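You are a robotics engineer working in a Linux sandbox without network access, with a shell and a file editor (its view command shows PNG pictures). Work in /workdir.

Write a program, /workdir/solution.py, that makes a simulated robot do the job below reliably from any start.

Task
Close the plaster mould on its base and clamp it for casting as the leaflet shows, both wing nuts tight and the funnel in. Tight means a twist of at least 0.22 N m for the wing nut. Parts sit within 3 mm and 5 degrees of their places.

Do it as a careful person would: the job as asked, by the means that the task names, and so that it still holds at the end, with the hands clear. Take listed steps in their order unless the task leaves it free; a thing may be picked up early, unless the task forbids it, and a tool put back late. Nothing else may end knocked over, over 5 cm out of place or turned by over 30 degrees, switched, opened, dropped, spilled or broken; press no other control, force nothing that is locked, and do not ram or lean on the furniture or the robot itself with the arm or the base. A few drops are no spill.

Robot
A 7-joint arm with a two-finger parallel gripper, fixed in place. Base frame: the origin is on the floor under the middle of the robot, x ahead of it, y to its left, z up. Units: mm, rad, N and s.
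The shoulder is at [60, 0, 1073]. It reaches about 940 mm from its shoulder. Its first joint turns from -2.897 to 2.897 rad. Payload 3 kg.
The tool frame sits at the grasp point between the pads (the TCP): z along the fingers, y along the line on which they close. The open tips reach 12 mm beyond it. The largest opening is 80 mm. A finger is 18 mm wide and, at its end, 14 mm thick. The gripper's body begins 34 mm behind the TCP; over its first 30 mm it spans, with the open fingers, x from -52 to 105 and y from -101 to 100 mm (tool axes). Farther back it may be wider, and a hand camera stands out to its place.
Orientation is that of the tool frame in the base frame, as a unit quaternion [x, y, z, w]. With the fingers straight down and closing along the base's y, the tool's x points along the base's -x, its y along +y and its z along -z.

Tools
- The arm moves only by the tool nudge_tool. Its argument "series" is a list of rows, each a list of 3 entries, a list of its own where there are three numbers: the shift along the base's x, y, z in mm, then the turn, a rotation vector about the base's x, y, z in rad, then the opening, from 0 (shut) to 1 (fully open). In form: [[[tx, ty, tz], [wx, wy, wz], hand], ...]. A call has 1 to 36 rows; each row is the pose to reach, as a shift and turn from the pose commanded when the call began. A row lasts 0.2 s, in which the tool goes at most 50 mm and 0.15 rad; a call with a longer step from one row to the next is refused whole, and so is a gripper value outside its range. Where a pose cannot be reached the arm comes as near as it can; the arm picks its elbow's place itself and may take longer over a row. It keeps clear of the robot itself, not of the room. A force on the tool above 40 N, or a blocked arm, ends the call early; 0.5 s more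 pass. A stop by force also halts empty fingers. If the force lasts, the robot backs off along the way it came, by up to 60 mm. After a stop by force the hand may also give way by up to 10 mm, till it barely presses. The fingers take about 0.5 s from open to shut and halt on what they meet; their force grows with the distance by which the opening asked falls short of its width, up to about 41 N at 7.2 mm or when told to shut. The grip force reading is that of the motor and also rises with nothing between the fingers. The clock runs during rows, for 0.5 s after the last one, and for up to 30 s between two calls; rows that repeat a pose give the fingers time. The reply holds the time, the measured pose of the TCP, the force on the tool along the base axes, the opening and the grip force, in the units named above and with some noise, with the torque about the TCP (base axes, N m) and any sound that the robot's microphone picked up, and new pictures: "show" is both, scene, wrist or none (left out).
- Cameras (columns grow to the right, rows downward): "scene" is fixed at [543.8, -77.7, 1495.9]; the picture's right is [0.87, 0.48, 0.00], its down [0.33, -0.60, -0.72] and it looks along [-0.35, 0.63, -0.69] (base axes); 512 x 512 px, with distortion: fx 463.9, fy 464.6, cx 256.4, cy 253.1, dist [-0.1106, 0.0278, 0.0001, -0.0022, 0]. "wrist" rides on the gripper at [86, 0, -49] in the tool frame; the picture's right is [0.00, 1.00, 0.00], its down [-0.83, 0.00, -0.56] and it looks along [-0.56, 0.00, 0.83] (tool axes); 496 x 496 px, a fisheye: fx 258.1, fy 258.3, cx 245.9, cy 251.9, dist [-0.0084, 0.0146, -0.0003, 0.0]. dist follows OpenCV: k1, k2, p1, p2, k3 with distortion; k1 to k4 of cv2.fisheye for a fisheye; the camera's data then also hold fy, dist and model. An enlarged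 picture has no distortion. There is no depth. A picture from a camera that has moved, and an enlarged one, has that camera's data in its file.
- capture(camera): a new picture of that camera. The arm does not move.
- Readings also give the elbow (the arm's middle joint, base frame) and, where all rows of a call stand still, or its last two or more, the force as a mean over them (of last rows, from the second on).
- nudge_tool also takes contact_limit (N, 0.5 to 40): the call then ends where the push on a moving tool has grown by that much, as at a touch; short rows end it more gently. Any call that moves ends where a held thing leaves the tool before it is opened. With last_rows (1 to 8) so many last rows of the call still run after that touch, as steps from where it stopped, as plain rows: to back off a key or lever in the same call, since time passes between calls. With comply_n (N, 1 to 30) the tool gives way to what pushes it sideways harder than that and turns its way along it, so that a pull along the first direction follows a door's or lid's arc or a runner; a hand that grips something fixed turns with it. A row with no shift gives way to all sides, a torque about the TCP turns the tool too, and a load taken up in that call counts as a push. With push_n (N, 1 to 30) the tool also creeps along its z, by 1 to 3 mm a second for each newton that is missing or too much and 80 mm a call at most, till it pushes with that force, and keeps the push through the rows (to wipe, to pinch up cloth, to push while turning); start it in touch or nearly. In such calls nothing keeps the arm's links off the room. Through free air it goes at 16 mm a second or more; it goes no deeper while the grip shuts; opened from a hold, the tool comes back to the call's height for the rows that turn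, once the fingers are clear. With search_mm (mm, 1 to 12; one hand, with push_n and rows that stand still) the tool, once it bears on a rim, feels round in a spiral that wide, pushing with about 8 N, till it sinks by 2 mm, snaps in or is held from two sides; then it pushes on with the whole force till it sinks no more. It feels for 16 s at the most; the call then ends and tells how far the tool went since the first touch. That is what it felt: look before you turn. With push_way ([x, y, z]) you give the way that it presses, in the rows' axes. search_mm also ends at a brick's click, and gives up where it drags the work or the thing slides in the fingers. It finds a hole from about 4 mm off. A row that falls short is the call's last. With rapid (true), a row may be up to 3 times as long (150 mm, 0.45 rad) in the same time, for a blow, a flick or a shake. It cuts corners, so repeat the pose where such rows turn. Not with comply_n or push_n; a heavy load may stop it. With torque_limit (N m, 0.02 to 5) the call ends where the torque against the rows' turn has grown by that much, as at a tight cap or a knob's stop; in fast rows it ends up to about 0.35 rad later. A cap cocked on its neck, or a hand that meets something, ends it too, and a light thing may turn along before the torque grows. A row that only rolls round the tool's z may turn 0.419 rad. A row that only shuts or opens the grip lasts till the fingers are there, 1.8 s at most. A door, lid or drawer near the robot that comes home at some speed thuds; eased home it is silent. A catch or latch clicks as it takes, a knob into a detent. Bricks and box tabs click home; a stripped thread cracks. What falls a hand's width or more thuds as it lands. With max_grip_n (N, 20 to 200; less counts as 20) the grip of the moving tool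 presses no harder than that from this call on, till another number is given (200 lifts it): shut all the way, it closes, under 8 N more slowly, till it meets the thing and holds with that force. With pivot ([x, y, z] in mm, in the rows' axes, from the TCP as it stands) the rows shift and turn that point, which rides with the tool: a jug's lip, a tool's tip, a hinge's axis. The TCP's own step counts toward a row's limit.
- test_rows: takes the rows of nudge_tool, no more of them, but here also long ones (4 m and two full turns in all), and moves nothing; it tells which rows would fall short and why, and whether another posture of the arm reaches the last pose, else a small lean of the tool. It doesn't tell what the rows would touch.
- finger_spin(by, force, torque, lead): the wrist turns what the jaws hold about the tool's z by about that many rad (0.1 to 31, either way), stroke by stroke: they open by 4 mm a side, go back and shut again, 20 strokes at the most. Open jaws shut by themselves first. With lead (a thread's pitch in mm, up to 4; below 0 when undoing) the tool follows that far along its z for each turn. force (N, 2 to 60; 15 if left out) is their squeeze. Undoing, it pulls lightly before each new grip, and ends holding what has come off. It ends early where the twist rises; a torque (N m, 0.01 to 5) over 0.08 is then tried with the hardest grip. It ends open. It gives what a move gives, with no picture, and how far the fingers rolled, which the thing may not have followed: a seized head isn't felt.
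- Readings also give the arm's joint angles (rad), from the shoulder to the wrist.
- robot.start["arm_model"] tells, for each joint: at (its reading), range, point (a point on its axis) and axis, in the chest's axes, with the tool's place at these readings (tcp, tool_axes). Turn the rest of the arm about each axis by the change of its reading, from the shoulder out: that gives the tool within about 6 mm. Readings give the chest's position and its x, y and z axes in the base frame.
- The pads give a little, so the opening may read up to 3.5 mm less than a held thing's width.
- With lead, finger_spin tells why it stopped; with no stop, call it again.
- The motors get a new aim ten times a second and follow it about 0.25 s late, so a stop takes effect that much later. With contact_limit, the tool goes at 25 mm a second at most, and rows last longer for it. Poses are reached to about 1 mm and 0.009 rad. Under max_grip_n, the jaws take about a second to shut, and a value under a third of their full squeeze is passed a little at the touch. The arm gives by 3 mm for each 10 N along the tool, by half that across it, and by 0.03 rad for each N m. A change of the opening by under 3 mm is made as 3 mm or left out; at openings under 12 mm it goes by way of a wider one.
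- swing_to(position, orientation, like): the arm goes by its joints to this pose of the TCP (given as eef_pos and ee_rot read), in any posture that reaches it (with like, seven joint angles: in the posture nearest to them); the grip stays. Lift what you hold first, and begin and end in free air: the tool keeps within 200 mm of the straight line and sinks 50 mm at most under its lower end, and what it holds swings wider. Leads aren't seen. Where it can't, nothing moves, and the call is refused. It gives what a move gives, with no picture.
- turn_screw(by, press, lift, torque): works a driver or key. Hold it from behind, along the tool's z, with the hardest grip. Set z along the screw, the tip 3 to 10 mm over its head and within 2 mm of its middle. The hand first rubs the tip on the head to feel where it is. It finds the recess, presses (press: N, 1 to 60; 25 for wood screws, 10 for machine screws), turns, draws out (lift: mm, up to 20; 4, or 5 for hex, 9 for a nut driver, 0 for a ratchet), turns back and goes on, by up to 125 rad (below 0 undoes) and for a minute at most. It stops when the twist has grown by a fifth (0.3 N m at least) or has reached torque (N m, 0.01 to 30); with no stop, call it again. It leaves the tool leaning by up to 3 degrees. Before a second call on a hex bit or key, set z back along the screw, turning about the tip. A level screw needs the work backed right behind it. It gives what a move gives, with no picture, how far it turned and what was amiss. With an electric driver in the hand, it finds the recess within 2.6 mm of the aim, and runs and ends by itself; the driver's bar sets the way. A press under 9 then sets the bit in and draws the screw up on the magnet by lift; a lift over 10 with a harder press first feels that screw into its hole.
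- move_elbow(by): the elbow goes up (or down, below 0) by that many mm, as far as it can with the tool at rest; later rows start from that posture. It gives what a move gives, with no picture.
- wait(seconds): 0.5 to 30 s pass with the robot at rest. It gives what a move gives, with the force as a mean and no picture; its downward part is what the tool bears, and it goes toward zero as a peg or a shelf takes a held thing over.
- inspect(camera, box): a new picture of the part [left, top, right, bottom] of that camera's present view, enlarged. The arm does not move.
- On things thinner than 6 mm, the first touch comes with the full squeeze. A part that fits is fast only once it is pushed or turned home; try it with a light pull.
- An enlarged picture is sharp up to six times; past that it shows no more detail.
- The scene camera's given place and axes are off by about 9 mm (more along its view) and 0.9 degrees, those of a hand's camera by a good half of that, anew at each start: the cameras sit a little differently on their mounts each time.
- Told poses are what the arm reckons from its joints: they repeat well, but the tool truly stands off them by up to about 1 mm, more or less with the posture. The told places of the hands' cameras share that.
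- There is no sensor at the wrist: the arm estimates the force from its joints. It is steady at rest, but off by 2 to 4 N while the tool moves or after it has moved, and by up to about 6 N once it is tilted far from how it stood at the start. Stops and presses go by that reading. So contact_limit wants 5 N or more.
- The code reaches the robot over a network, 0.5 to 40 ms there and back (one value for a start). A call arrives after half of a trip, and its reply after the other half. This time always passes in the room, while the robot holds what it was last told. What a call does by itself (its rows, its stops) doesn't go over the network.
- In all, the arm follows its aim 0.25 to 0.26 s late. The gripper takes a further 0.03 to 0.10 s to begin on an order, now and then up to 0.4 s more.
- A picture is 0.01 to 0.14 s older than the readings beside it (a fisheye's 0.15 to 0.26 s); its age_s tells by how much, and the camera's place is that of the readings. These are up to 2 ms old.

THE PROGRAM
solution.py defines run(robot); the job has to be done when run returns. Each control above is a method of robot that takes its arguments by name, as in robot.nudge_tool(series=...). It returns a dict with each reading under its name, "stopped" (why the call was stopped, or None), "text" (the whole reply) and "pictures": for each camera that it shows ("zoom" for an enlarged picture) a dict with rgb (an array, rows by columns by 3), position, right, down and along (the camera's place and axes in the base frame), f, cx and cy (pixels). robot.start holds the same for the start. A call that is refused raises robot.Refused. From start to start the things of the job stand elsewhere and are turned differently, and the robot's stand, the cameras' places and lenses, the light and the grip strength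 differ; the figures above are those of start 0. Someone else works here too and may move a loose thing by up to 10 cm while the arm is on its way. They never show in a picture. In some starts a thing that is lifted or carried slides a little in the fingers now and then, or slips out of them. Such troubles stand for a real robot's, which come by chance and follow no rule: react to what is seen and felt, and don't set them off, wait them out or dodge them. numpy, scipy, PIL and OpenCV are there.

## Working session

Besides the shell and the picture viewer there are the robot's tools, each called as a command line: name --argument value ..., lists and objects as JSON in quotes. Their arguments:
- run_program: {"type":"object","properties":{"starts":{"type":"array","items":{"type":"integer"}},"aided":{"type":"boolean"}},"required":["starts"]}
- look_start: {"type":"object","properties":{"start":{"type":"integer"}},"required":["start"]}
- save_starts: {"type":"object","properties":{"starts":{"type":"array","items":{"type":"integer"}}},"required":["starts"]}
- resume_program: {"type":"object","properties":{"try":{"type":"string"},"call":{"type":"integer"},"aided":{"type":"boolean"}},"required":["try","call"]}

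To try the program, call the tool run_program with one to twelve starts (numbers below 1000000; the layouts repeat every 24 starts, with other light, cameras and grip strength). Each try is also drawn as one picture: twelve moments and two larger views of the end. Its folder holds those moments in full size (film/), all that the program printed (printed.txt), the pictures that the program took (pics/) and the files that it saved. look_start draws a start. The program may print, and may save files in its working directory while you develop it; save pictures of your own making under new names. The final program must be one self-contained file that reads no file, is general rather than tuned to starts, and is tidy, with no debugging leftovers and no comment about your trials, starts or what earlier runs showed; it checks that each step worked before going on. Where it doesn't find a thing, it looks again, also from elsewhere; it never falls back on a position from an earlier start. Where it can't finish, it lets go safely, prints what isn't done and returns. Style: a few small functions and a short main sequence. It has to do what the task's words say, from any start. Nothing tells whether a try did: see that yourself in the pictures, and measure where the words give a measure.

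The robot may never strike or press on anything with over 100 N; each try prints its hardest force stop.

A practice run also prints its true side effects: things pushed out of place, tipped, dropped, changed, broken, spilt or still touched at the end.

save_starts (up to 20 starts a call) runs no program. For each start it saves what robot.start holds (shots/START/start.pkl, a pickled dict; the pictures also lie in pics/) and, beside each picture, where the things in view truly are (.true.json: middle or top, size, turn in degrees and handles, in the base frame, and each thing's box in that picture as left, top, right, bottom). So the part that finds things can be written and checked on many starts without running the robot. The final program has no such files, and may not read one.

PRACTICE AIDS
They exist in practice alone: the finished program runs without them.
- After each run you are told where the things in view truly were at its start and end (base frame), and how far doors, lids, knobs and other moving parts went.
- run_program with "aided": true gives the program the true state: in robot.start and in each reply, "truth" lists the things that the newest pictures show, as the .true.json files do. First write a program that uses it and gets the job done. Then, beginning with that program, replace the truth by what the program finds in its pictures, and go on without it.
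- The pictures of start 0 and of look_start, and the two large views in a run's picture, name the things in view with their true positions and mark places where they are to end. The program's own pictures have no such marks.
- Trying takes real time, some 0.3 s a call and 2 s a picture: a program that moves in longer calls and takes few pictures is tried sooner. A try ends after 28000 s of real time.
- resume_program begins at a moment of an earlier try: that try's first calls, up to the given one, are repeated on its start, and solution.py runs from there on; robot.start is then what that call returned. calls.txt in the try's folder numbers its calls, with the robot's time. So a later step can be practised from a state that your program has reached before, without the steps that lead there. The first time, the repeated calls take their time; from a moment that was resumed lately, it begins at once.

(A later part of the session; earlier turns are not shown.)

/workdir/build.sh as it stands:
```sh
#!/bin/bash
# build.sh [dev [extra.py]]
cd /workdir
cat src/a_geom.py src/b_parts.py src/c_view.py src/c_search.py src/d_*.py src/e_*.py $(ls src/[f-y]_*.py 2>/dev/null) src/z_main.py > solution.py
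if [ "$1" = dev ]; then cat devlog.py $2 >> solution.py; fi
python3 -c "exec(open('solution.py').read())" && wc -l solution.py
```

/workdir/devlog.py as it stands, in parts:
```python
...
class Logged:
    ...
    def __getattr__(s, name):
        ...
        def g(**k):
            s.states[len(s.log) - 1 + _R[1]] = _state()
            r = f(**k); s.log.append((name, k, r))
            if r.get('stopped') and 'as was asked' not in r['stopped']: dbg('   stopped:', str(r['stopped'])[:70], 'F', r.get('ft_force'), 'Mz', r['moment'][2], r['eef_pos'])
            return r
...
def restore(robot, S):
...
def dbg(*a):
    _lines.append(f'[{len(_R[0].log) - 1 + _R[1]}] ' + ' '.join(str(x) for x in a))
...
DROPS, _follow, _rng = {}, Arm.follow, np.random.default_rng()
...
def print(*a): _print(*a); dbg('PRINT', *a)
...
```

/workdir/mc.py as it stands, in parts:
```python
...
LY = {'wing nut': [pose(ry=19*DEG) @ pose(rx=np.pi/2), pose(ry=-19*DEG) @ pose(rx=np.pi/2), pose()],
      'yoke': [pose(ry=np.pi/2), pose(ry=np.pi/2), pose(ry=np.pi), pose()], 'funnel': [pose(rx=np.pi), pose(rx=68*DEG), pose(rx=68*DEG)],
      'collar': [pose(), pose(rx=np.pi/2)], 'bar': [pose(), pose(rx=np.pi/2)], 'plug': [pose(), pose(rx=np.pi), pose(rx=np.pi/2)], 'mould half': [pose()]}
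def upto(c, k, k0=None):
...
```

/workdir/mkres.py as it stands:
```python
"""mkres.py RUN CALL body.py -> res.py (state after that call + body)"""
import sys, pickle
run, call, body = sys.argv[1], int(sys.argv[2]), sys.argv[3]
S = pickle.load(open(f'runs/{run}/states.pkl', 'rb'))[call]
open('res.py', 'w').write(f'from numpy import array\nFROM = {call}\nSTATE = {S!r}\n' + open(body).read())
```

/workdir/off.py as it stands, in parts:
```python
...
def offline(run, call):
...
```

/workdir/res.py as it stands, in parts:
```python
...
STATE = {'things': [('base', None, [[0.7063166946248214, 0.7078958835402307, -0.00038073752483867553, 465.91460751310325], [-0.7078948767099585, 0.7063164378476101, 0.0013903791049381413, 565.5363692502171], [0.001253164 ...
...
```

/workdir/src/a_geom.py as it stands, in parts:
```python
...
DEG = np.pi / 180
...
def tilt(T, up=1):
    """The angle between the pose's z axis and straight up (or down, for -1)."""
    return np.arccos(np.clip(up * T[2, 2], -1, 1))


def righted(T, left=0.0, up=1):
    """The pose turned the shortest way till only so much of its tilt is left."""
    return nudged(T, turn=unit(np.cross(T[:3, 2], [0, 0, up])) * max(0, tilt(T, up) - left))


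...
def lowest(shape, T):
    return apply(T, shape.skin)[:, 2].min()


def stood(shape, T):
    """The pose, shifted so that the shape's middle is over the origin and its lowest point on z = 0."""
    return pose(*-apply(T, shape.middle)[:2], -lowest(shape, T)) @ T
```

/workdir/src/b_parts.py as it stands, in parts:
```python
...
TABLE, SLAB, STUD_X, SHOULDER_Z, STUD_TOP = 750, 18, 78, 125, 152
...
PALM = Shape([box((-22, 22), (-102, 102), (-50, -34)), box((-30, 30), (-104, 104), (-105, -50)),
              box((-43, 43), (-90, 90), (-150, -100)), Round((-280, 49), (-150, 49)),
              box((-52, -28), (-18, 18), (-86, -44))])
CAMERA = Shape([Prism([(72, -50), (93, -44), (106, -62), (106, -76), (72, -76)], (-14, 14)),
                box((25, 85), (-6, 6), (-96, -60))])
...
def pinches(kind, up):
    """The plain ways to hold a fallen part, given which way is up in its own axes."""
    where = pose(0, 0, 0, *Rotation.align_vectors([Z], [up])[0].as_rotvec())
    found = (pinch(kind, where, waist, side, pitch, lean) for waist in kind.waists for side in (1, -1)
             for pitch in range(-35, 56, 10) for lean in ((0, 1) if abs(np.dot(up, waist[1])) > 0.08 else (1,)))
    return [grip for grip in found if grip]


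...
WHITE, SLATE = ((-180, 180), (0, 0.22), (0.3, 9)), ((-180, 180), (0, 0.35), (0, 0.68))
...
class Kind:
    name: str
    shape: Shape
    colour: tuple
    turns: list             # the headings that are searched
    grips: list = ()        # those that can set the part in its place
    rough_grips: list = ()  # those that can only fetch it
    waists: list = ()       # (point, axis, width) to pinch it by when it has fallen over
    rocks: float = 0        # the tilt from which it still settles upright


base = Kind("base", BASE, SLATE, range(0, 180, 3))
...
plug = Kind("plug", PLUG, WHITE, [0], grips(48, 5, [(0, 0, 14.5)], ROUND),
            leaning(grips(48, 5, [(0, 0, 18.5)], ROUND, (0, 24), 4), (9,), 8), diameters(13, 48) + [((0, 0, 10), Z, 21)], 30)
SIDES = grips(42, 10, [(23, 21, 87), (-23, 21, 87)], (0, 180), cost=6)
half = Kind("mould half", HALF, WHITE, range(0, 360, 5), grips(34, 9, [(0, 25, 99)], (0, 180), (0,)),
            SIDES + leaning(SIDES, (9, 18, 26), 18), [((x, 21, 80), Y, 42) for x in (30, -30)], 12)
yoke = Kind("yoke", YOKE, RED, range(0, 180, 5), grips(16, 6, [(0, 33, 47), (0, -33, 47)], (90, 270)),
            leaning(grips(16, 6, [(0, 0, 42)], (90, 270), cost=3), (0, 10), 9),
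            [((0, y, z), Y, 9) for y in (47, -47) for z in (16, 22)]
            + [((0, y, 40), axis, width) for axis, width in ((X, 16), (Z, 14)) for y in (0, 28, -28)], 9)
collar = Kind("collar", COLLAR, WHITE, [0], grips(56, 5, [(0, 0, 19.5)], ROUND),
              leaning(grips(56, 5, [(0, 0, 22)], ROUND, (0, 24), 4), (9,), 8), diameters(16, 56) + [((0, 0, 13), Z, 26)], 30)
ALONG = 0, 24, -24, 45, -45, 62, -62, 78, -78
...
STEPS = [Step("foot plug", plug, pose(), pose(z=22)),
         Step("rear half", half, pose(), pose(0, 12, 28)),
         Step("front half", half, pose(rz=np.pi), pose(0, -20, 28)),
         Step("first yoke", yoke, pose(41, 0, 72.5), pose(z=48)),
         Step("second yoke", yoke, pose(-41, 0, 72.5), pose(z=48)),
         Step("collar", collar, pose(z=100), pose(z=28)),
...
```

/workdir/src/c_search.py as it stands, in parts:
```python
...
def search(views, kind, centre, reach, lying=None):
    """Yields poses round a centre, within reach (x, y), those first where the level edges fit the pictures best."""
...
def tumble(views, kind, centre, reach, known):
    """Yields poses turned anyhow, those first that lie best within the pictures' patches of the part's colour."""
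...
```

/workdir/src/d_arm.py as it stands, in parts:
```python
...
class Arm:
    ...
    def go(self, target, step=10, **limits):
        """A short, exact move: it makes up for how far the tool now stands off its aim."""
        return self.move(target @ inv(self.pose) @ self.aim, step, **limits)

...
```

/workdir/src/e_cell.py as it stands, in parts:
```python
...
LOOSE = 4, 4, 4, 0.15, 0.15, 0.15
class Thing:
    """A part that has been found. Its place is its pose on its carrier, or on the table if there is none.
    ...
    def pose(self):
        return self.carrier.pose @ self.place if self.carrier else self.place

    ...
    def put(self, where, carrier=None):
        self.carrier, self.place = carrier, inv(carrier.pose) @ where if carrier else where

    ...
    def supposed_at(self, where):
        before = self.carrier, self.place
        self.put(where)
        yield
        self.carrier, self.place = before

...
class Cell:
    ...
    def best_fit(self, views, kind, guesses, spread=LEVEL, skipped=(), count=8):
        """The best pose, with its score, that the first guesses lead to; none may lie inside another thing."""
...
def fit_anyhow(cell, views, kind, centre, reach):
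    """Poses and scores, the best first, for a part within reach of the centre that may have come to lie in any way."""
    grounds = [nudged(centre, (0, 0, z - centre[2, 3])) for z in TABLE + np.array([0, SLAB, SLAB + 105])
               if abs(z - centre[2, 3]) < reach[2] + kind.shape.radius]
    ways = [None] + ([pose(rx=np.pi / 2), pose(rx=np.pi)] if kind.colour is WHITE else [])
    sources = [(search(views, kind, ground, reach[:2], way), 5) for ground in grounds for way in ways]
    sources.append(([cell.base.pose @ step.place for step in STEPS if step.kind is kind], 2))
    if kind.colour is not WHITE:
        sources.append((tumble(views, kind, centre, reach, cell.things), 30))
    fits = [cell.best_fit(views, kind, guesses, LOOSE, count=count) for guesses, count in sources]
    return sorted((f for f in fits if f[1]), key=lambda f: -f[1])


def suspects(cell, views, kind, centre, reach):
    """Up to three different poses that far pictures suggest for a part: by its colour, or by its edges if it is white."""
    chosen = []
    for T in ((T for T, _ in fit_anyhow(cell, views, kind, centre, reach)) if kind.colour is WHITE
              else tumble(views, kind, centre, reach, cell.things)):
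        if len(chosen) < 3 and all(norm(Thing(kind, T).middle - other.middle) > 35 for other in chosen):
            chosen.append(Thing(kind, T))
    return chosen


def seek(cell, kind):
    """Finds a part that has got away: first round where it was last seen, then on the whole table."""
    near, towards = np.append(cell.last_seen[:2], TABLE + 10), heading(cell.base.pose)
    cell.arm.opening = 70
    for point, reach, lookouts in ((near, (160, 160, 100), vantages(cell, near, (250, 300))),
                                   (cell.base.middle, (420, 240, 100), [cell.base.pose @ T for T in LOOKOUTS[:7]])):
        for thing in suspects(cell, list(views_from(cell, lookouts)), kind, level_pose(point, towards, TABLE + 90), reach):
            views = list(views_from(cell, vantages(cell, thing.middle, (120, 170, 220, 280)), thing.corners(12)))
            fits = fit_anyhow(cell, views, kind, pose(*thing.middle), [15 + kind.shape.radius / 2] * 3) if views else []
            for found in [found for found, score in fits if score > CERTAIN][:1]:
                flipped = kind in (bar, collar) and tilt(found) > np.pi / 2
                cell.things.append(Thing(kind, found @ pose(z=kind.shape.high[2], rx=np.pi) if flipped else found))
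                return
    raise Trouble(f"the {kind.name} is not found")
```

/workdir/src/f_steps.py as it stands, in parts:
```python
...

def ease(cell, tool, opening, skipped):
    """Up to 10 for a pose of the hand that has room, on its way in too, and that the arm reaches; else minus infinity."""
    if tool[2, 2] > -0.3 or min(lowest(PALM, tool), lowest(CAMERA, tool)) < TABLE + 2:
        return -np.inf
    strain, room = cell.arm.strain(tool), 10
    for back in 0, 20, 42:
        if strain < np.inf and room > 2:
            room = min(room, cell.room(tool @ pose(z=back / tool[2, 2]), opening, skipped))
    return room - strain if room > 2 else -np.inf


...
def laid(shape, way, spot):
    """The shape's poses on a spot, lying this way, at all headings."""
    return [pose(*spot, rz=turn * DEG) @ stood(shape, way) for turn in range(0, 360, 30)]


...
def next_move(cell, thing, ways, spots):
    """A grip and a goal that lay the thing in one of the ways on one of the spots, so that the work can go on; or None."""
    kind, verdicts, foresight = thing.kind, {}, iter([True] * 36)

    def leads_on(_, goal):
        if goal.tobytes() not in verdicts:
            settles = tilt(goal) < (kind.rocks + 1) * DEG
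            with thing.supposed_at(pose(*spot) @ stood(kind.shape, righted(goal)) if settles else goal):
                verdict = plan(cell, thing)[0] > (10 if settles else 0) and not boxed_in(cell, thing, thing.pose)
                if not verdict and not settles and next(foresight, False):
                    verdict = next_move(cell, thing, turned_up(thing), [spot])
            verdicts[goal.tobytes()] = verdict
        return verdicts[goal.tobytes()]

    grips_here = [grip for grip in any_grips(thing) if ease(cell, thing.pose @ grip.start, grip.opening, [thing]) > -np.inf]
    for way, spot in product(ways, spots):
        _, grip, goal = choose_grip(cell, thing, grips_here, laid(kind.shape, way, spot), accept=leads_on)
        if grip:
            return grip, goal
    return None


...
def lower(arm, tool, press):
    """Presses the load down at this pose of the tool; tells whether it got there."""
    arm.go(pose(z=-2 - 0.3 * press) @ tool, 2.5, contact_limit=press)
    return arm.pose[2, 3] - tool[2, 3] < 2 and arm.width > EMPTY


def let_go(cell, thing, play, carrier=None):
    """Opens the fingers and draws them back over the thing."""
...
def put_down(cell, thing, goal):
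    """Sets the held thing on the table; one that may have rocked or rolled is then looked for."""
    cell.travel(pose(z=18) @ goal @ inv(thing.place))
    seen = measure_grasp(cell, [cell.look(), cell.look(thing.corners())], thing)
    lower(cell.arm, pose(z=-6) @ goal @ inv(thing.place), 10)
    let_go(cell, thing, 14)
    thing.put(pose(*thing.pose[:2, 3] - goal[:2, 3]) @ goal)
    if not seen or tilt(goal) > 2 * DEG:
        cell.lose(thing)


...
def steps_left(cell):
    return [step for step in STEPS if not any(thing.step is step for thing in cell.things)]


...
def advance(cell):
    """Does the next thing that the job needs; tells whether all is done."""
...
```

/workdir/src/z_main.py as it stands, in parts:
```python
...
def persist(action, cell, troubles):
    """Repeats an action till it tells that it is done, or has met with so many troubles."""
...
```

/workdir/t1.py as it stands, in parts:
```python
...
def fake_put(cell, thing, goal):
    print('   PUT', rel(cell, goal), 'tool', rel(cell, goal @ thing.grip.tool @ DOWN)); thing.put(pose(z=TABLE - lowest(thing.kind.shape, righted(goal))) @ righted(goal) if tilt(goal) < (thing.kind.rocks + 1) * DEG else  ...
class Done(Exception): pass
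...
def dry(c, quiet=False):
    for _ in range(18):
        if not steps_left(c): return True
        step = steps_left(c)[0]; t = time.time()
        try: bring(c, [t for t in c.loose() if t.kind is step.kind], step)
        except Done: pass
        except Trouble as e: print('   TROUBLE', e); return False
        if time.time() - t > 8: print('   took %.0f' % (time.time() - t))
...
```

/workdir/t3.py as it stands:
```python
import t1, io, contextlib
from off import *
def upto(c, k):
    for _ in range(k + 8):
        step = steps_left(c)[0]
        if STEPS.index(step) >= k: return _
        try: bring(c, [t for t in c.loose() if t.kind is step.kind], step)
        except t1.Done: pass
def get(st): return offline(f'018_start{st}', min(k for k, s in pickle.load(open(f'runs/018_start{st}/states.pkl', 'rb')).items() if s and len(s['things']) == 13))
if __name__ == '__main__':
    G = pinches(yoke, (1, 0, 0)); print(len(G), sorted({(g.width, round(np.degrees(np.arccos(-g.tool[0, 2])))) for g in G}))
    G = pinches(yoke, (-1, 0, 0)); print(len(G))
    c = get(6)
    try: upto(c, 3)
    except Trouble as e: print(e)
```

```bash
cd /workdir; cat > ev.sh <<'E'
#!/bin/bash
# ev.sh RUN [n lines] [from line]
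grep -E "PICK|PUT|PRINT|ANYHOW|FAILED|DROP|Error|stopped: [^s]|force|cpu" runs/$1/dbg.txt | grep -v "torque" | sed -E 's/ +/ /g; s/spare.*//; s/cost //; s/mould //; s/Trouble: //' | tail -n +${3:-1} | head -${2:-30} | cut -c1-140
E
chmod +x ev.sh; ./ev.sh 026_start28 22; echo; ./ev.sh 026_start49 14; echo; ./ev.sh 026_start51 60 | grep -v "PICK.* 0.0 lean"
```

```text
[19] PICK plug 0.0 lean 0 w 48 [-161.5 -111. -3.5] yaw 75.0 tilt 0.0 room 20 
[28] DROP plug row 24 of 28 [ 0.3 -0.9 51.1] yaw -105.0 tilt 0.1 w 0.0
[28] PRINT the part slipped out of the fingers.
[36] ANYHOW plug 3 reach 160 score 0.88 next 0.73 [-0.2 0.2 16.3] yaw 160.0 tilt 179.3 6s | true off [ 0.2 0.4 -4.8] tilt 0
[42] ANYHOW plug 3 reach 33 score 0.95 next 0.88 [-0.4 0.1 17.7] yaw 125.0 tilt 179.9 3s | true off [-0.1 0.4 -3.4] tilt 0
[42] PICK plug 1.2 lean 0 w 48 [-0.4 0.1 10.6] yaw -25.0 tilt 5.0 room 5 
[48] PRINT the plug was not taken up.
[54] ANYHOW plug 3 reach 160 score 0.84 next 0.72 [-0.2 0.4 16.3] yaw 160.0 tilt 178.8 6s | true off [ 0.4 0.6 -4.8] tilt 0
[60] ANYHOW plug 3 reach 33 score 0.85 next 0.80 [-0.4 0.1 17. ] yaw -55.0 tilt 180.0 3s | true off [-0.1 0.4 -4.1] tilt 0
[60] PICK plug 1.2 lean 0 w 48 [-0.4 0.1 10. ] yaw -25.0 tilt 5.0 room 4 
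[67] PUT plug [-180. -120. 3.] yaw -55.0 tilt 180.0 tool [-180. -120. -4.1] yaw -25.0 tilt 5.0 room 19
[81] ANYHOW plug 3 reach 160 score 0.75 next 0.50 [-180.1 -119.8 -20.6] yaw 0.0 tilt 0.6 6s | true off [ 0.1 -0.1 -2.7] tilt 0
[87] ANYHOW plug 3 reach 33 score 0.95 next 0.89 [-180.4 -119.8 -0.5] yaw 175.0 tilt 179.9 4s | true off [-0.2 0. -3.6] tilt 0
[87] PICK plug 1.2 lean 0 w 48 [-180.4 -119.8 -7.6] yaw 70.0 tilt 5.1 room 14 
[93] PRINT the plug was not taken up.
[100] ANYHOW plug 3 reach 160 score 0.76 next 0.53 [-179.8 -119.9 -20.4] yaw 0.0 tilt 0.9 6s | true off [ 0.1 -0.3 -2.5] tilt 0
[106] ANYHOW plug 3 reach 33 score 0.96 next 0.89 [-180.2 -119.9 -0.2] yaw 175.1 tilt 179.9 5s | true off [-0.1 -0.2 -3.3] tilt 0
[106] PICK plug 1.2 lean 0 w 48 [-180.2 -119.9 -7.3] yaw 70.1 tilt 5.1 room 14 
[112] PRINT the plug was not taken up.
[119] ANYHOW plug 3 reach 160 score 0.74 next 0.54 [-179.9 -119.7 -20.8] yaw 0.0 tilt 0.8 8s | true off [ 0.1 -0.2 -2.8] tilt 0
[125] ANYHOW plug 3 reach 33 score 0.92 next 0.86 [-180.4 -119.9 -0.4] yaw 65.0 tilt 179.9 5s | true off [-0.2 -0.1 -3.4] tilt 0
[125] PICK plug 2.3 lean 0 w 48 [-180.4 -119.9 -5.5] yaw 65.0 tilt 25.1 room 3 

[19] PICK plug 0.0 lean 0 w 48 [-95.4 137.9 -3.5] yaw 45.0 tilt 0.0 room 12 
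[28] DROP plug row 6 of 20 [-69.8 101.4 107. ] yaw -20.7 tilt 0.2 w 0.0
[28] PRINT the part slipped out of the fingers.
[36] ANYHOW plug 3 reach 160 score 0.47 next 0.53 [-68.9 106.9 -2.4] yaw -0.0 tilt 4.2 5s | true off [4.5 4.6 5. ] tilt 31
[42] ANYHOW plug 3 reach 33 score 0.32 next 0.32 [-62.7 107.7 3.6] yaw -34.5 tilt 92.5 4s | true off [-1.6 -0.6 0. ] tilt 31
[48] ANYHOW plug 3 reach 33 score 0.31 next 0.28 [ 9.9 208.9 128.5] yaw 135.8 tilt 89.6 2s | true off [142.1 21.7 125.4] tilt 31
[54] ANYHOW plug 3 reach 33 score 0.23 next 0.23 [ 1.5 -0.1 1. ] yaw 0.0 tilt 5.8 2s | true off [ -22.5 -119.5 8.3] tilt 31
[66] ANYHOW plug 6 reach 420 score 0.36 next 0.33 [-71.6 106. -18.1] yaw 0.6 tilt 12.3 16s | true off [ 1.9 8.5 -10.9] tilt 31
[72] ANYHOW plug 3 reach 33 score 0.30 next 0.30 [-61. 106.9 5.5] yaw -46.0 tilt 91.5 3s | true off [-1.1 -0.3 2.1] tilt 31
[78] ANYHOW plug 3 reach 33 score 0.24 next 0.24 [-67.3 74.5 128.9] yaw -84.8 tilt 91.6 1s | true off [-26. -12.3 125.4] tilt 31
[84] ANYHOW plug 3 reach 33 score 0.30 next 0.28 [ 86.7 187.1 129.5] yaw -72.7 tilt 90.2 1s | true off [161.4 -43.3 126.3] tilt 31
[84] PRINT the plug is not found.
[90] ANYHOW plug 3 reach 160 score 0.50 next 0.56 [-69.3 106.1 -3. ] yaw -0.1 tilt 5.5 6s | true off [3.9 4.5 4.3] tilt 31
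[96] ANYHOW plug 3 reach 33 score 0.33 next 0.29 [-62.1 108.5 22.9] yaw -165.1 tilt 173.9 5s | true off [8.8 1.9 9.3] tilt 31

[19] PICK plug 1.5 lean 0 w 48 [-91.2 165.5 -1.9] yaw 75.0 tilt 12.0 room 16 
[26] PUT plug [-160. 100. -18.] yaw 30.0 tilt 0.0 tool [-160. 100. -1.9] yaw 105.0 tilt 12.0 room 15
[28] DROP plug row 4 of 7 [-159.8 99.7 -0. ] yaw 30.0 tilt 0.0 w 0.0
[28] PRINT the part slipped out of the fingers.
[37] ANYHOW plug 3 reach 160 score 0.82 next 0.76 [-140.4 118.2 -2.3] yaw -150.0 tilt 179.6 6s | true off [-0.7 0.8 -5.8] tilt 0
[44] ANYHOW plug 3 reach 33 score 0.77 next 0.41 [-140.3 118.4 -19.1] yaw 89.9 tilt 0.1 4s | true off [-0.4 0.6 -1.5] tilt 0
[62] PICK half 6.0 lean 0 w 42 [153.5 53.1 69. ] yaw -90.6 tilt 0.1 room 17 
[69] PUT half [221. 19.8 -17.6] yaw 89.4 tilt 0.1 tool [200.1 42.9 69.4] yaw -90.6 tilt 0.1 room 11
[124] DROP yoke row 3 of 25 [192.8 -55.7 2.1] yaw 106.8 tilt 0.2 w 0.0
[124] PRINT the part slipped out of the fingers.
[139] ANYHOW yoke 3 reach 44 score 0.82 next 0.55 [216. -73.6 -19. ] yaw -93.3 tilt 0.2 9s | true off [-0.4 0.8 -0.8] tilt 0
[149] DROP yoke row 9 of 25 [145.7 69.9 75. ] yaw 130.6 tilt 0.3 w 0.0
[149] PRINT the part slipped out of the fingers.
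[164] ANYHOW yoke 3 reach 44 score 0.85 next 0.62 [170.3 84.2 -18.4] yaw -46.4 tilt 0.4 9s | true off [ 0. 0.4 -0.3] tilt 0
[200] PICK collar 3.0 lean 0 w 56 [-226.3 159.3 4. ] yaw -90.7 tilt 24.0 room 15 
[209] DROP collar row 11 of 25 [-129.4 93. 151.7] yaw 32.0 tilt 0.2 w 0.0
[209] PRINT the part slipped out of the fingers.
[217] ANYHOW collar 3 reach 160 score 0.67 next 0.67 [-139.8 104.8 6.3] yaw -30.0 tilt 179.5 8s | true off [ 0. 1.2 -1.5] tilt 0
[223] ANYHOW collar 3 reach 36 score 0.84 next 0.84 [-139.9 104.6 7.4] yaw -100.8 tilt 179.8 5s | true off [-0.1 1.3 -0.4] tilt 0
[241] PICK bar 4.0 lean 0 w 38 [ -86.5 -156.4 -3.1] yaw 3.7 tilt 0.1 room 12 
[250] DROP bar row 7 of 21 [ -5.4 -115.2 106.8] yaw 2.5 tilt 0.3 w 0.0
[250] PRINT the part slipped out of the fingers.
[265] ANYHOW bar 3 reach 64 score 0.89 next 0.60 [ -7.8 -125.8 -18.1] yaw -178.6 tilt 0.4 13s | true off [-0.1 0.5 -0.5] tilt 0
[265] PICK bar 5.0 lean 0 w 38 [ -85.8 -127.5 -2. ] yaw 1.4 tilt 12.0 room 5 
[377] PICK wing nut 3.0 lean 0 w 40 [-187.1 -5.9 36.6] yaw -0.2 tilt 24.0 room 12 
[384] PUT wing nut [-180. -100. -18.1] yaw 89.8 tilt 0.1 tool [-180. -100. 5.5] yaw -0.2 tilt 24.0 room 12
[509] DROP funnel row 3 of 27 [-216.3 -4. 58.1] yaw -0.2 tilt 0.6 w 0.0
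[509] PRINT the part slipped out of the fingers.
[523] ANYHOW funnel 3 reach 40 score 0.86 next 0.12 [-259. -4.4 35.6] yaw 91.1 tilt 0.4 14s | true off [-0.3 1. -1. ] tilt 0
[542] PRINT []
[542] cpu 165
```

```bash
cd /workdir && ./ev.sh 026_start32 40 | grep -v "PICK.* 0.0 lean"; grep -c PICK runs/026_start32/dbg.txt; grep force runs/026_start28/dbg.txt | cut -c1-170
```

```text
[26] PUT half [-200.3 74.7 -18. ] yaw -75.4 tilt 0.0 tool [-176.1 81. 81. ] yaw 104.6 tilt 0.0 room 30
[34] PICK plug 10.0 lean 9 w 48 [-297.2 84. 3.1] yaw 75.0 tilt 25.5 room 3 
[41] PUT plug [-320. -120. -18.] yaw -0.0 tilt 0.0 tool [-320. -120. 3.1] yaw 75.0 tilt 24.0 room 26
[43] DROP plug row 2 of 18 [-298.9 41.6 32.2] yaw -2.8 tilt 6.7 w 0.0
[43] PRINT the part slipped out of the fingers.
[52] ANYHOW plug 3 reach 160 score 0.75 next 0.54 [-293.1 81. -20.7] yaw 0.0 tilt 0.4 6s | true off [ 0.5 -0.8 -3.7] tilt 0
[58] ANYHOW plug 3 reach 33 score 0.84 next 0.46 [-293.7 80.6 -18.7] yaw 45.0 tilt 0.3 3s | true off [-0.2 -0.6 -1.7] tilt 0
[65] PUT half [-320.3 -125.3 -18. ] yaw -75.4 tilt 0.0 tool [-296.1 -119. 81. ] yaw -75.4 tilt 0.0 room 30
[73] PICK plug 1.5 lean 0 w 48 [-293.8 80.6 -2.6] yaw 120.0 tilt 11.9 room 12 
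[80] PUT plug [-200. 80. -18.] yaw 135.0 tilt 0.0 tool [-200. 80. -1.9] yaw -150.0 tilt 12.0 room 12
[133] PUT half [178.9 19.1 -18.4] yaw -2.9 tilt 0.2 tool [180.4 43.9 80.7] yaw -2.9 tilt 0.2 room 30
[170] DROP yoke row 19 of 36 [155.6 0.9 104.9] yaw 122.2 tilt 0.3 w 0.0
[170] PRINT the part slipped out of the fingers.
[185] ANYHOW yoke 3 reach 44 score 0.82 next 0.59 [169.6 8.5 -20.8] yaw -67.7 tilt 0.1 10s | true off [-0.2 -0.7 -1.1] tilt 0
[194] DROP yoke row 8 of 22 [107.5 72.6 75.3] yaw 151.0 tilt 0.3 w 0.0
[194] PRINT the part slipped out of the fingers.
[209] ANYHOW yoke 3 reach 44 score 0.82 next 0.56 [187.1 145.8 -12.1] yaw -178.1 tilt 89.7 10s | true off [ 0.6 -0.2 -0.9] tilt 90
[227] PICK yoke 1.4 lean 1 w 14 [137.3 150.3 -5.3] yaw -62.9 tilt 1.7 room 19 
[236] PUT yoke [301. 70.6 -9.5] yaw 141.9 tilt 89.8 tool [252.6 77.5 -4. ] yaw -63.1 tilt 2.0 room 30
[237] PRINT the part slipped out of the fingers.
[252] ANYHOW yoke 3 reach 44 score 0.81 next 0.54 [270.5 103.9 -11.2] yaw 54.1 tilt 89.9 11s | true off [ 0.1 -0.6 -1.5] tilt 90
[252] PICK yoke 1.4 lean 1 w 14 [251.5 56.7 -5.8] yaw -56.4 tilt 1.7 room 30 
[261] PUT yoke [299.5 73.1 -9.7] yaw -6.9 tilt 89.8 tool [282. 27.5 -4.4] yaw -56.0 tilt 1.9 room 30
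[282] ANYHOW yoke 3 reach 44 score 0.80 next 0.54 [299.1 73.6 -11.2] yaw -66.6 tilt 90.0 11s | true off [ 0.1 0. -1.5] tilt 90
[282] PICK yoke 1.4 lean 1 w 14 [248.2 73. -5.9] yaw -57.0 tilt 1.7 room 30 
[291] PUT yoke [299.8 72.7 -9.8] yaw -24.6 tilt 90.0 tool [251. 74.7 -4.5] yaw -57.3 tilt 1.7 room 30
[312] ANYHOW yoke 3 reach 44 score 0.82 next 0.54 [299.4 72.6 -11. ] yaw -92.4 tilt 89.8 9s | true off [-0.3 0.5 -1.2] tilt 90
[312] PICK yoke 1.4 lean 1 w 14 [248.5 72.9 -5.8] yaw -58.2 tilt 1.7 room 30 
[321] PUT yoke [299.9 72.5 -9.7] yaw 100.0 tilt 90.1 tool [251.1 74.9 -4.4] yaw -57.8 tilt 2.2 room 30
[342] ANYHOW yoke 3 reach 44 score 0.83 next 0.57 [299.7 72.2 -10.5] yaw 27.0 tilt 90.3 9s | true off [-0.3 -0.5 -0.9] tilt 90
[342] PICK yoke 1.4 lean 1 w 14 [248.9 73.5 -5.3] yaw -59.3 tilt 1.7 room 30 
66
[572]    stopped: stopped in row 8: the force on the tool passed its limit at 40 N (the  F [-1.8, 0.1, 0.2] Mz 0.02 [500.8, 223.9, 765.3]
[669]    stopped: stopped in row 8: the force on the tool passed its limit at 40 N (the  F [-1.8, -0.1, 0.0] Mz 0.15 [501.6, 217.7, 764.8]
[707]    stopped: stopped in row 8: the force on the tool passed its limit at 40 N (the  F [-2.1, -0.7, 1.0] Mz 0.11 [501.0, 216.8, 764.9]
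```

```bash
cd /workdir && python3 - <<'E'
p='src/b_parts.py'; s=open(p).read()
s=s.replace('''    rocks: float = 0        # the tilt from which it still settles upright
''','''    rocks: float = 0        # the tilt from which it still settles upright
    falls: list = ()        # the turns about x and y to search when a white part has fallen
''')
s=s.replace("[((0, 0, 10), Z, 21)], 30)","[((0, 0, 10), Z, 21)], 30,\n            [(turn, 0) for turn in (20, 40, 65, 90, 150, 180)])")
s=s.replace("[((0, 0, 13), Z, 26)], 30)","[((0, 0, 13), Z, 26)], 30,\n              [(turn, 0) for turn in (20, 40, 65, 90)])")
s=s.replace("[((x, 21, 80), Y, 42) for x in (30, -30)], 12)","""[((x, 21, 80), Y, 42) for x in (30, -30)] + [((x, 2, 54), X, 26) for x in (39, -39)],
            12, [(turn, 0) for turn in (18, -18, 75, -75, 90, -90, -105)] + [(0, turn) for turn in (15, -15, 90, -90)])""")
s=s.replace("for y in (47, -47) for z in (16, 22)]","for y in (47, -47) for z in (17, 21)]")
open(p,'w').write(s)

p='src/e_cell.py'; s=open(p).read()
a=s.index("    ways = [None] + ("); b=s.index("def suspects")
s=s[:a]+'''    ways = [None] + [pose(rx=rx * DEG, ry=ry * DEG) for rx, ry in kind.falls]
    sources = [(search(views, kind, ground, reach[:2], way), 4) for ground in grounds for way in ways]
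    sources.append(([cell.base.pose @ step.place for step in STEPS if step.kind is kind], 2))
    if kind.colour is not WHITE:
        sources.append((tumble(views, kind, centre, reach, cell.things), 30))
    fits = [cell.best_fit(views, kind, guesses, LOOSE, count=count) for guesses, count in sources]
    return sorted((f for f in fits if f[1]), key=lambda f: 0.12 * (tilt(f[0]) > 150 * DEG) - f[1])


'''+s[b:]
s=s.replace('''                flipped = kind in (bar, collar) and tilt(found) > np.pi / 2
                cell.things.append(Thing(kind, found @ pose(z=kind.shape.high[2], rx=np.pi) if flipped else found))
''','''                if kind in (bar, collar) and tilt(found) > np.pi / 2:
                    found = found @ pose(z=kind.shape.high[2], rx=np.pi)
                cell.things.append(Thing(kind, pose(z=max(0, TABLE - lowest(kind.shape, found))) @ found))
''')
open(p,'w').write(s)

p='src/f_steps.py'; s=open(p).read()
s=s.replace('''    if tool[2, 2] > -0.3 or min(lowest(PALM, tool), lowest(CAMERA, tool)) < TABLE + 2:
''','''    if tool[2, 2] > -0.3 or over_table(tool) < 2:
''')
s=s.replace('''def ease(''','''def over_table(tool):
    return min(lowest(PALM, tool), lowest(CAMERA, tool)) - TABLE


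def ease(''')
s=s.replace('''    kind, verdicts, foresight = thing.kind, {}, iter([True] * 36)
''','''    kind, verdicts, foresight, fall = thing.kind, {}, iter([True] * 36), 0 if thing.upright else 7
''')
s=s.replace("with thing.supposed_at(pose(*spot) @ stood(kind.shape, righted(goal)) if settles else goal):","with thing.supposed_at(pose(*spot - Z) @ stood(kind.shape, righted(goal) if settles else goal)):")
s=s.replace("laid(kind.shape, way, spot), accept","laid(kind.shape, way, spot + fall * Z), accept")
s=s.replace('''so that the work can go on; or None."""
''','''so that the work can go on; or None.

    A fallen thing may be let go a little over the table, which leaves the hand more room to turn it.
    """
''')
s=s.replace('''    lower(cell.arm, pose(z=-6) @ goal @ inv(thing.place), 10)
    let_go(cell, thing, 14)
    thing.put(pose(*thing.pose[:2, 3] - goal[:2, 3]) @ goal)
    if not seen or tilt(goal) > 2 * DEG:
''','''    tool = goal @ inv(thing.place)
    cell.arm.go(pose(z=-min(15, over_table(tool) - 2)) @ tool, 2.5, contact_limit=10)
    let_go(cell, thing, 14)
    thing.put(pose(*thing.pose[:2, 3] - goal[:2, 3]) @ goal)
    if not seen or tilt(goal) > 2 * DEG or lowest(thing.kind.shape, goal) > TABLE + 3:
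''')
open(p,'w').write(s)
s=open('devlog.py').read()
s=s.replace("            r = f(**k);","            if len(s.log) > globals().get('CAP', 1000): raise SystemExit('cap')\n            r = f(**k);")
open('devlog.py','w').write(s)
s=open('t1.py').read().replace("if tilt(goal) < (thing.kind.rocks + 1) * DEG else goal)","if tilt(goal) < (thing.kind.rocks + 1) * DEG else pose(z=TABLE - lowest(thing.kind.shape, goal)) @ goal)"); open('t1.py','w').write(s)
s=open('mc.py').read().replace("'mould half': [pose()]","'mould half': [pose(), pose(rx=-np.pi/2)]").replace("pose(ry=np.pi), pose()]","pose(ry=-np.pi/2), pose()]"); open('mc.py','w').write(s)
E
cat > t4.py <<'E'
from t3 import *
import time
for k, up in (half, (0, -1, 0)), (half, (0, 1, 0)), (yoke, (1, 0, 0)), (funnel, (0, 0, -1)), (plug, (0, 0, -1)), (collar, (1, 0, 0)), (bar, (0, 1, 0)):
    G = pinches(k, up); print(k.name, up, len(G), sorted({(g.width, round(np.degrees(np.arccos(-g.tool[:3, 2] @ up)))) for g in G}))
c = offline('026_start32', 209); t = time.time(); t1.dry(c)
E
python3 t4.py | head -16
```

```text
mould half (0, -1, 0) 36 [(26, 5), (26, 15), (26, 25), (26, 35), (26, 45)]
mould half (0, 1, 0) 0 []
yoke (1, 0, 0) 94 [(9, 5), (9, 15), (9, 25), (9, 35), (9, 45), (9, 55), (14, 5), (14, 15), (14, 25), (14, 35), (14, 45)]
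funnel (0, 0, -1) 240 [(17.5, 5), (17.5, 15), (17.5, 25), (17.5, 35), (17.5, 45), (17.5, 55)]
plug (0, 0, -1) 240 [(48, 5), (48, 15), (48, 25), (48, 35), (48, 45), (48, 55)]
collar (1, 0, 0) 120 [(26, 5), (26, 15), (26, 25), (26, 35), (26, 45), (26, 55), (56, 5), (56, 15), (56, 16), (56, 21), (56, 25), (56, 29), (56, 35), (56, 38), (56, 45), (56, 47), (56, 55), (56, 56)]
bar (0, 1, 0) 16 [(16, 5), (16, 15), (16, 25)]
   PICK yoke cost 0.0 lean 0 w 16 [200.1  21.   26.2] yaw 22.3 tilt 0.1 room 30
   PICK yoke cost 1.2 lean 0 w 9 [191.   94.5  -6.2] yaw 28.4 tilt 5.3 room 29
   PUT [320.7  91.2  -3.4] yaw -178.1 tilt 89.7 tool [324.6  39.8   2.5] yaw 28.4 tilt 5.3
   PICK yoke cost 2.3 lean 0 w 9 [283.4 124.5  -3.2] yaw -151.7 tilt 24.7 room 17
   PUT [301.8  -0.  -10.9] yaw 178.3 tilt 4.4 tool [309.7  46.7   6.7] yaw 178.5 tilt 60.6
   PICK yoke cost 0.0 lean 0 w 16 [300.9 -33.1  27.5] yaw -91.7 tilt 0.1 room 30
   PICK collar cost 0.0 lean 0 w 56 [-187.7 -120.4    0.2] yaw 59.9 tilt 0.1 room 14
   PICK bar cost 4.5 lean 0 w 38 [  79.8 -128.4   -3.7] yaw 177.8 tilt 12.1 room 6
   PICK wing nut cost 0.0 lean 0 w 40 [-238.2  -19.9   31.9] yaw 2.7 tilt 0.1 room 14
```

```bash
cd /workdir && cat > rs.sh <<'E'
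#!/bin/bash
# rs.sh RUN CALL steps-left-to-stop cap [drops dict]
cd /workdir
cat > x3.py <<X
CAP = $4
DROPS.update(${5:-{\}})
def trial(robot):
    cell = restore(robot, STATE)
    persist(lambda cell: advance(cell) or len(steps_left(cell)) <= $3, cell, 5); print(len(steps_left(cell)), 'left')
_print = lambda *a: None
X
python3 mkres.py $1 $2 x3.py && ./build.sh dev res.py
E
chmod +x rs.sh; ./rs.sh 026_start32 209 5 170; cat x3.py | head -2
```

```text
1557 solution.py
CAP = 170
DROPS.update({})
```

resume_program --try "026_start32" --call 209 --aided true

```text
start 32: the program ran to its end; ended at 726 s after 108 calls; force stops 0; side effects: mo yoke is still touched; mo base is still touched; picture: runs/027_start32/film.png
truly, at the start (base frame, mm): plaster foot plug middle [211.0, 802.0, 761.0], turned 19.0 degrees; plaster mould half middle [303.0, 721.0, 802.0], turned 150.0 degrees; plaster mould half middle [513.0, 435.0, 802.0], turned -108.0 degrees; mould yoke middle [560.0, 307.0, 773.0], turned 149.0 degrees; mould yoke middle [595.0, 507.0, 773.0], turned -109.0 degrees; plaster collar middle [143.0, 579.0, 763.0], turned -97.0 degrees; clamp bar middle [285.0, 429.0, 758.0], turned -47.0 degrees; slip funnel middle [133.0, 727.0, 788.0], turned 138.0 degrees; wing nut middle [179.0, 686.0, 791.0], turned 48.0 degrees; wing nut middle [214.0, 654.0, 791.0], turned 48.0 degrees; red picture tile middle [622.0, 106.0, 757.0], turned 140.0 degrees; blue picture tile middle [686.0, 177.0, 757.0], turned -140.0 degrees; casting base middle [361.0, 530.0, 835.0], turned -45.0 degrees; orange picture tile middle [693.0, 42.0, 757.0], turned 55.0 degrees
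truly, at the end (base frame, mm): plaster mould half middle [373.0, 542.0, 820.0], turned -46.0 degrees; plaster mould half middle [346.0, 517.0, 820.0], turned 134.0 degrees; mould yoke middle [387.0, 500.0, 864.0], turned 134.0 degrees; mould yoke middle [631.0, 374.0, 795.0], turned 98.0 degrees; plaster collar middle [143.0, 579.0, 763.0], turned -97.0 degrees; clamp bar middle [285.0, 429.0, 758.0], turned -47.0 degrees; slip funnel middle [133.0, 727.0, 788.0], turned 138.0 degrees; wing nut middle [179.0, 686.0, 791.0], turned 48.0 degrees; wing nut middle [214.0, 654.0, 791.0], turned 48.0 degrees; blue picture tile middle [686.0, 177.0, 757.0], turned -140.0 degrees; casting base middle [358.0, 530.0, 835.0], turned -46.0 degrees; red picture tile middle [622.0, 106.0, 757.0], turned 140.0 degrees; yellow picture tile middle [820.0, 170.0, 757.0], turned 125.0 degrees; orange picture tile middle [693.0, 42.0, 757.0], turned 55.0 degrees; spares box middle [931.0, 563.0, 798.0], turned 143.0 degrees; spares box lid middle [931.0, 563.0, 838.0], turned 143.0 degrees
truly, parts that move: spares box back clip turns from 0 (shut) to 120 (open) degrees: 0 at the start, 0 to 0 on the way, 0 at the end; tool box back clip turns from 0 (shut) to 120 (open) degrees: 0 at the start, 0 to 0 on the way, 0 at the end; roller box back clip turns from 0 (shut) to 120 (open) degrees: 0 at the start, 0 to 0 on the way, 0 at the end
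```

```bash
cd /workdir; ./ev.sh 027_start32 30; grep -A12 "PUT" runs/027_start32/dbg.txt | tail -14 | cut -c1-170
```

```text
[210] PICK yoke 0.0 lean 0 w 16 [200.1 21. 26.2] yaw 22.3 tilt 0.1 room 30 
[228] PICK yoke 1.2 lean 0 w 9 [191.6 94.2 -4.2] yaw 28.2 tilt 5.3 room 29 
[235] PUT yoke [320.7 91.1 -2.9] yaw -167.8 tilt 89.7 tool [324.4 39.8 3. ] yaw 28.2 tilt 5.3 room 30
[236] PRINT the part slipped out of the fingers.
[252] ANYHOW yoke 3 reach 44 score 0.81 next 0.58 [331. 97.5 -11.3] yaw -151.9 tilt 89.2 11s | true off [-0.3 0.1 -1.8] tilt 90
[252] PICK yoke 2.3 lean 0 w 9 [337.9 48. -1.2] yaw -152.3 tilt 24.8 room 17 
[259] PUT yoke [316.3 80.2 -9.7] yaw -2.3 tilt 9.0 tool [313.3 127.3 8.4] yaw -2.3 tilt 55.4 room 8
[260] PRINT the part slipped out of the fingers.
[275] ANYHOW yoke 3 reach 44 score 0.80 next 0.48 [284.5 111.3 -10.2] yaw 126.0 tilt 90.2 11s | true off [-0. 0.6 -1. ] tilt 90
[275] PICK yoke 2.3 lean 0 w 9 [235.6 101.3 -1. ] yaw -98.4 tilt 25.2 room 16 
[282] PUT yoke [297.1 82.3 -9.7] yaw -38.5 tilt 9.0 tool [263.9 48.7 8.3] yaw -38.5 tilt 56.0 room 7
[283] stopped: fell short []
[283] PRINT the arm did not get through (the arm fell short).
[285] stopped: fell short []
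[285] PUT yoke [283.4 93.3 -10.7] yaw -38.6 tilt 65.0 tool [263.5 49. 3.6] yaw -38.6 tilt 0.0 room 30
[306] ANYHOW yoke 3 reach 44 score 0.78 next 0.49 [273.4 100.3 -10.2] yaw 138.1 tilt 89.2 11s | true off [-0.4 0.5 -0.7] tilt 90
[306] PICK yoke 2.3 lean 0 w 9 [258.8 52.5 -1.1] yaw -36.9 tilt 24.7 room 17 
[313] PUT yoke [297.1 82.2 -9.7] yaw 143.1 tilt 9.0 tool [264.9 47.6 8.3] yaw -36.9 tilt 55.4 room 8
[314] PRINT the arm did not get through (stopped in row 13: the arm was blocked; the commanded pose is now the measured one).
[316] PUT yoke [294. 84.5 -15.3] yaw 142.7 tilt 18.7 tool [264.1 48.2 3.4] yaw -37.1 tilt 45.8 room 14
[317] PRINT the arm did not get through (stopped in row 5: the arm was blocked; the commanded pose is now the measured one).
[317] PRINT 6 left
[317] cpu 84
[285] PUT yoke [283.4  93.3 -10.7] yaw -38.6 tilt 65.0 tool [263.5  49.    3.6] yaw -38.6 tilt 0.0 room 30
[288] grasp yoke [-0.  -0.   1.2] [-0.2 -3.1  0. ] 0.91 w 8.3 
[306] ANYHOW yoke 3 reach 44 score 0.78 next 0.49 [273.4 100.3 -10.2] yaw 138.1 tilt 89.2 11s | true off [-0.4  0.5 -0.7] tilt 90
[306] PICK yoke cost 2.3 lean 0 w 9 [258.8  52.5  -1.1] yaw -36.9 tilt 24.7 room 17 spare 171 twist 62
[308] fit yoke 1 0.94 [274.4  99.2 -10. ] yaw 136.8 tilt 89.2 
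[309] fit yoke 1 0.93 [274.3  99.4  -9.7] yaw 137.5 tilt 89.2 
[313] PUT yoke [297.1  82.2  -9.7] yaw 143.1 tilt 9.0 tool [264.9  47.6   8.3] yaw -36.9 tilt 55.4 room 8
[314]    stopped: stopped in row 13: the arm was blocked; the commanded pose is now the  F [0.1, -0.9, -1.4] Mz -0.12 [584.5, 376.8, 790.5]
[314] PRINT Trouble: the arm did not get through (stopped in row 13: the arm was blocked; the commanded pose is now the measured one).
[316] PUT yoke [294.   84.5 -15.3] yaw 142.7 tilt 18.7 tool [264.1  48.2   3.4] yaw -37.1 tilt 45.8 room 14
[317]    stopped: stopped in row 5: the arm was blocked; the commanded pose is now the m F [-1.1, -3.1, -0.9] Mz -0.09 [582.1, 377.0, 791.5]
[317] PRINT Trouble: the arm did not get through (stopped in row 5: the arm was blocked; the commanded pose is now the measured one).
[317] PRINT 6 left
[317] cpu 84
```

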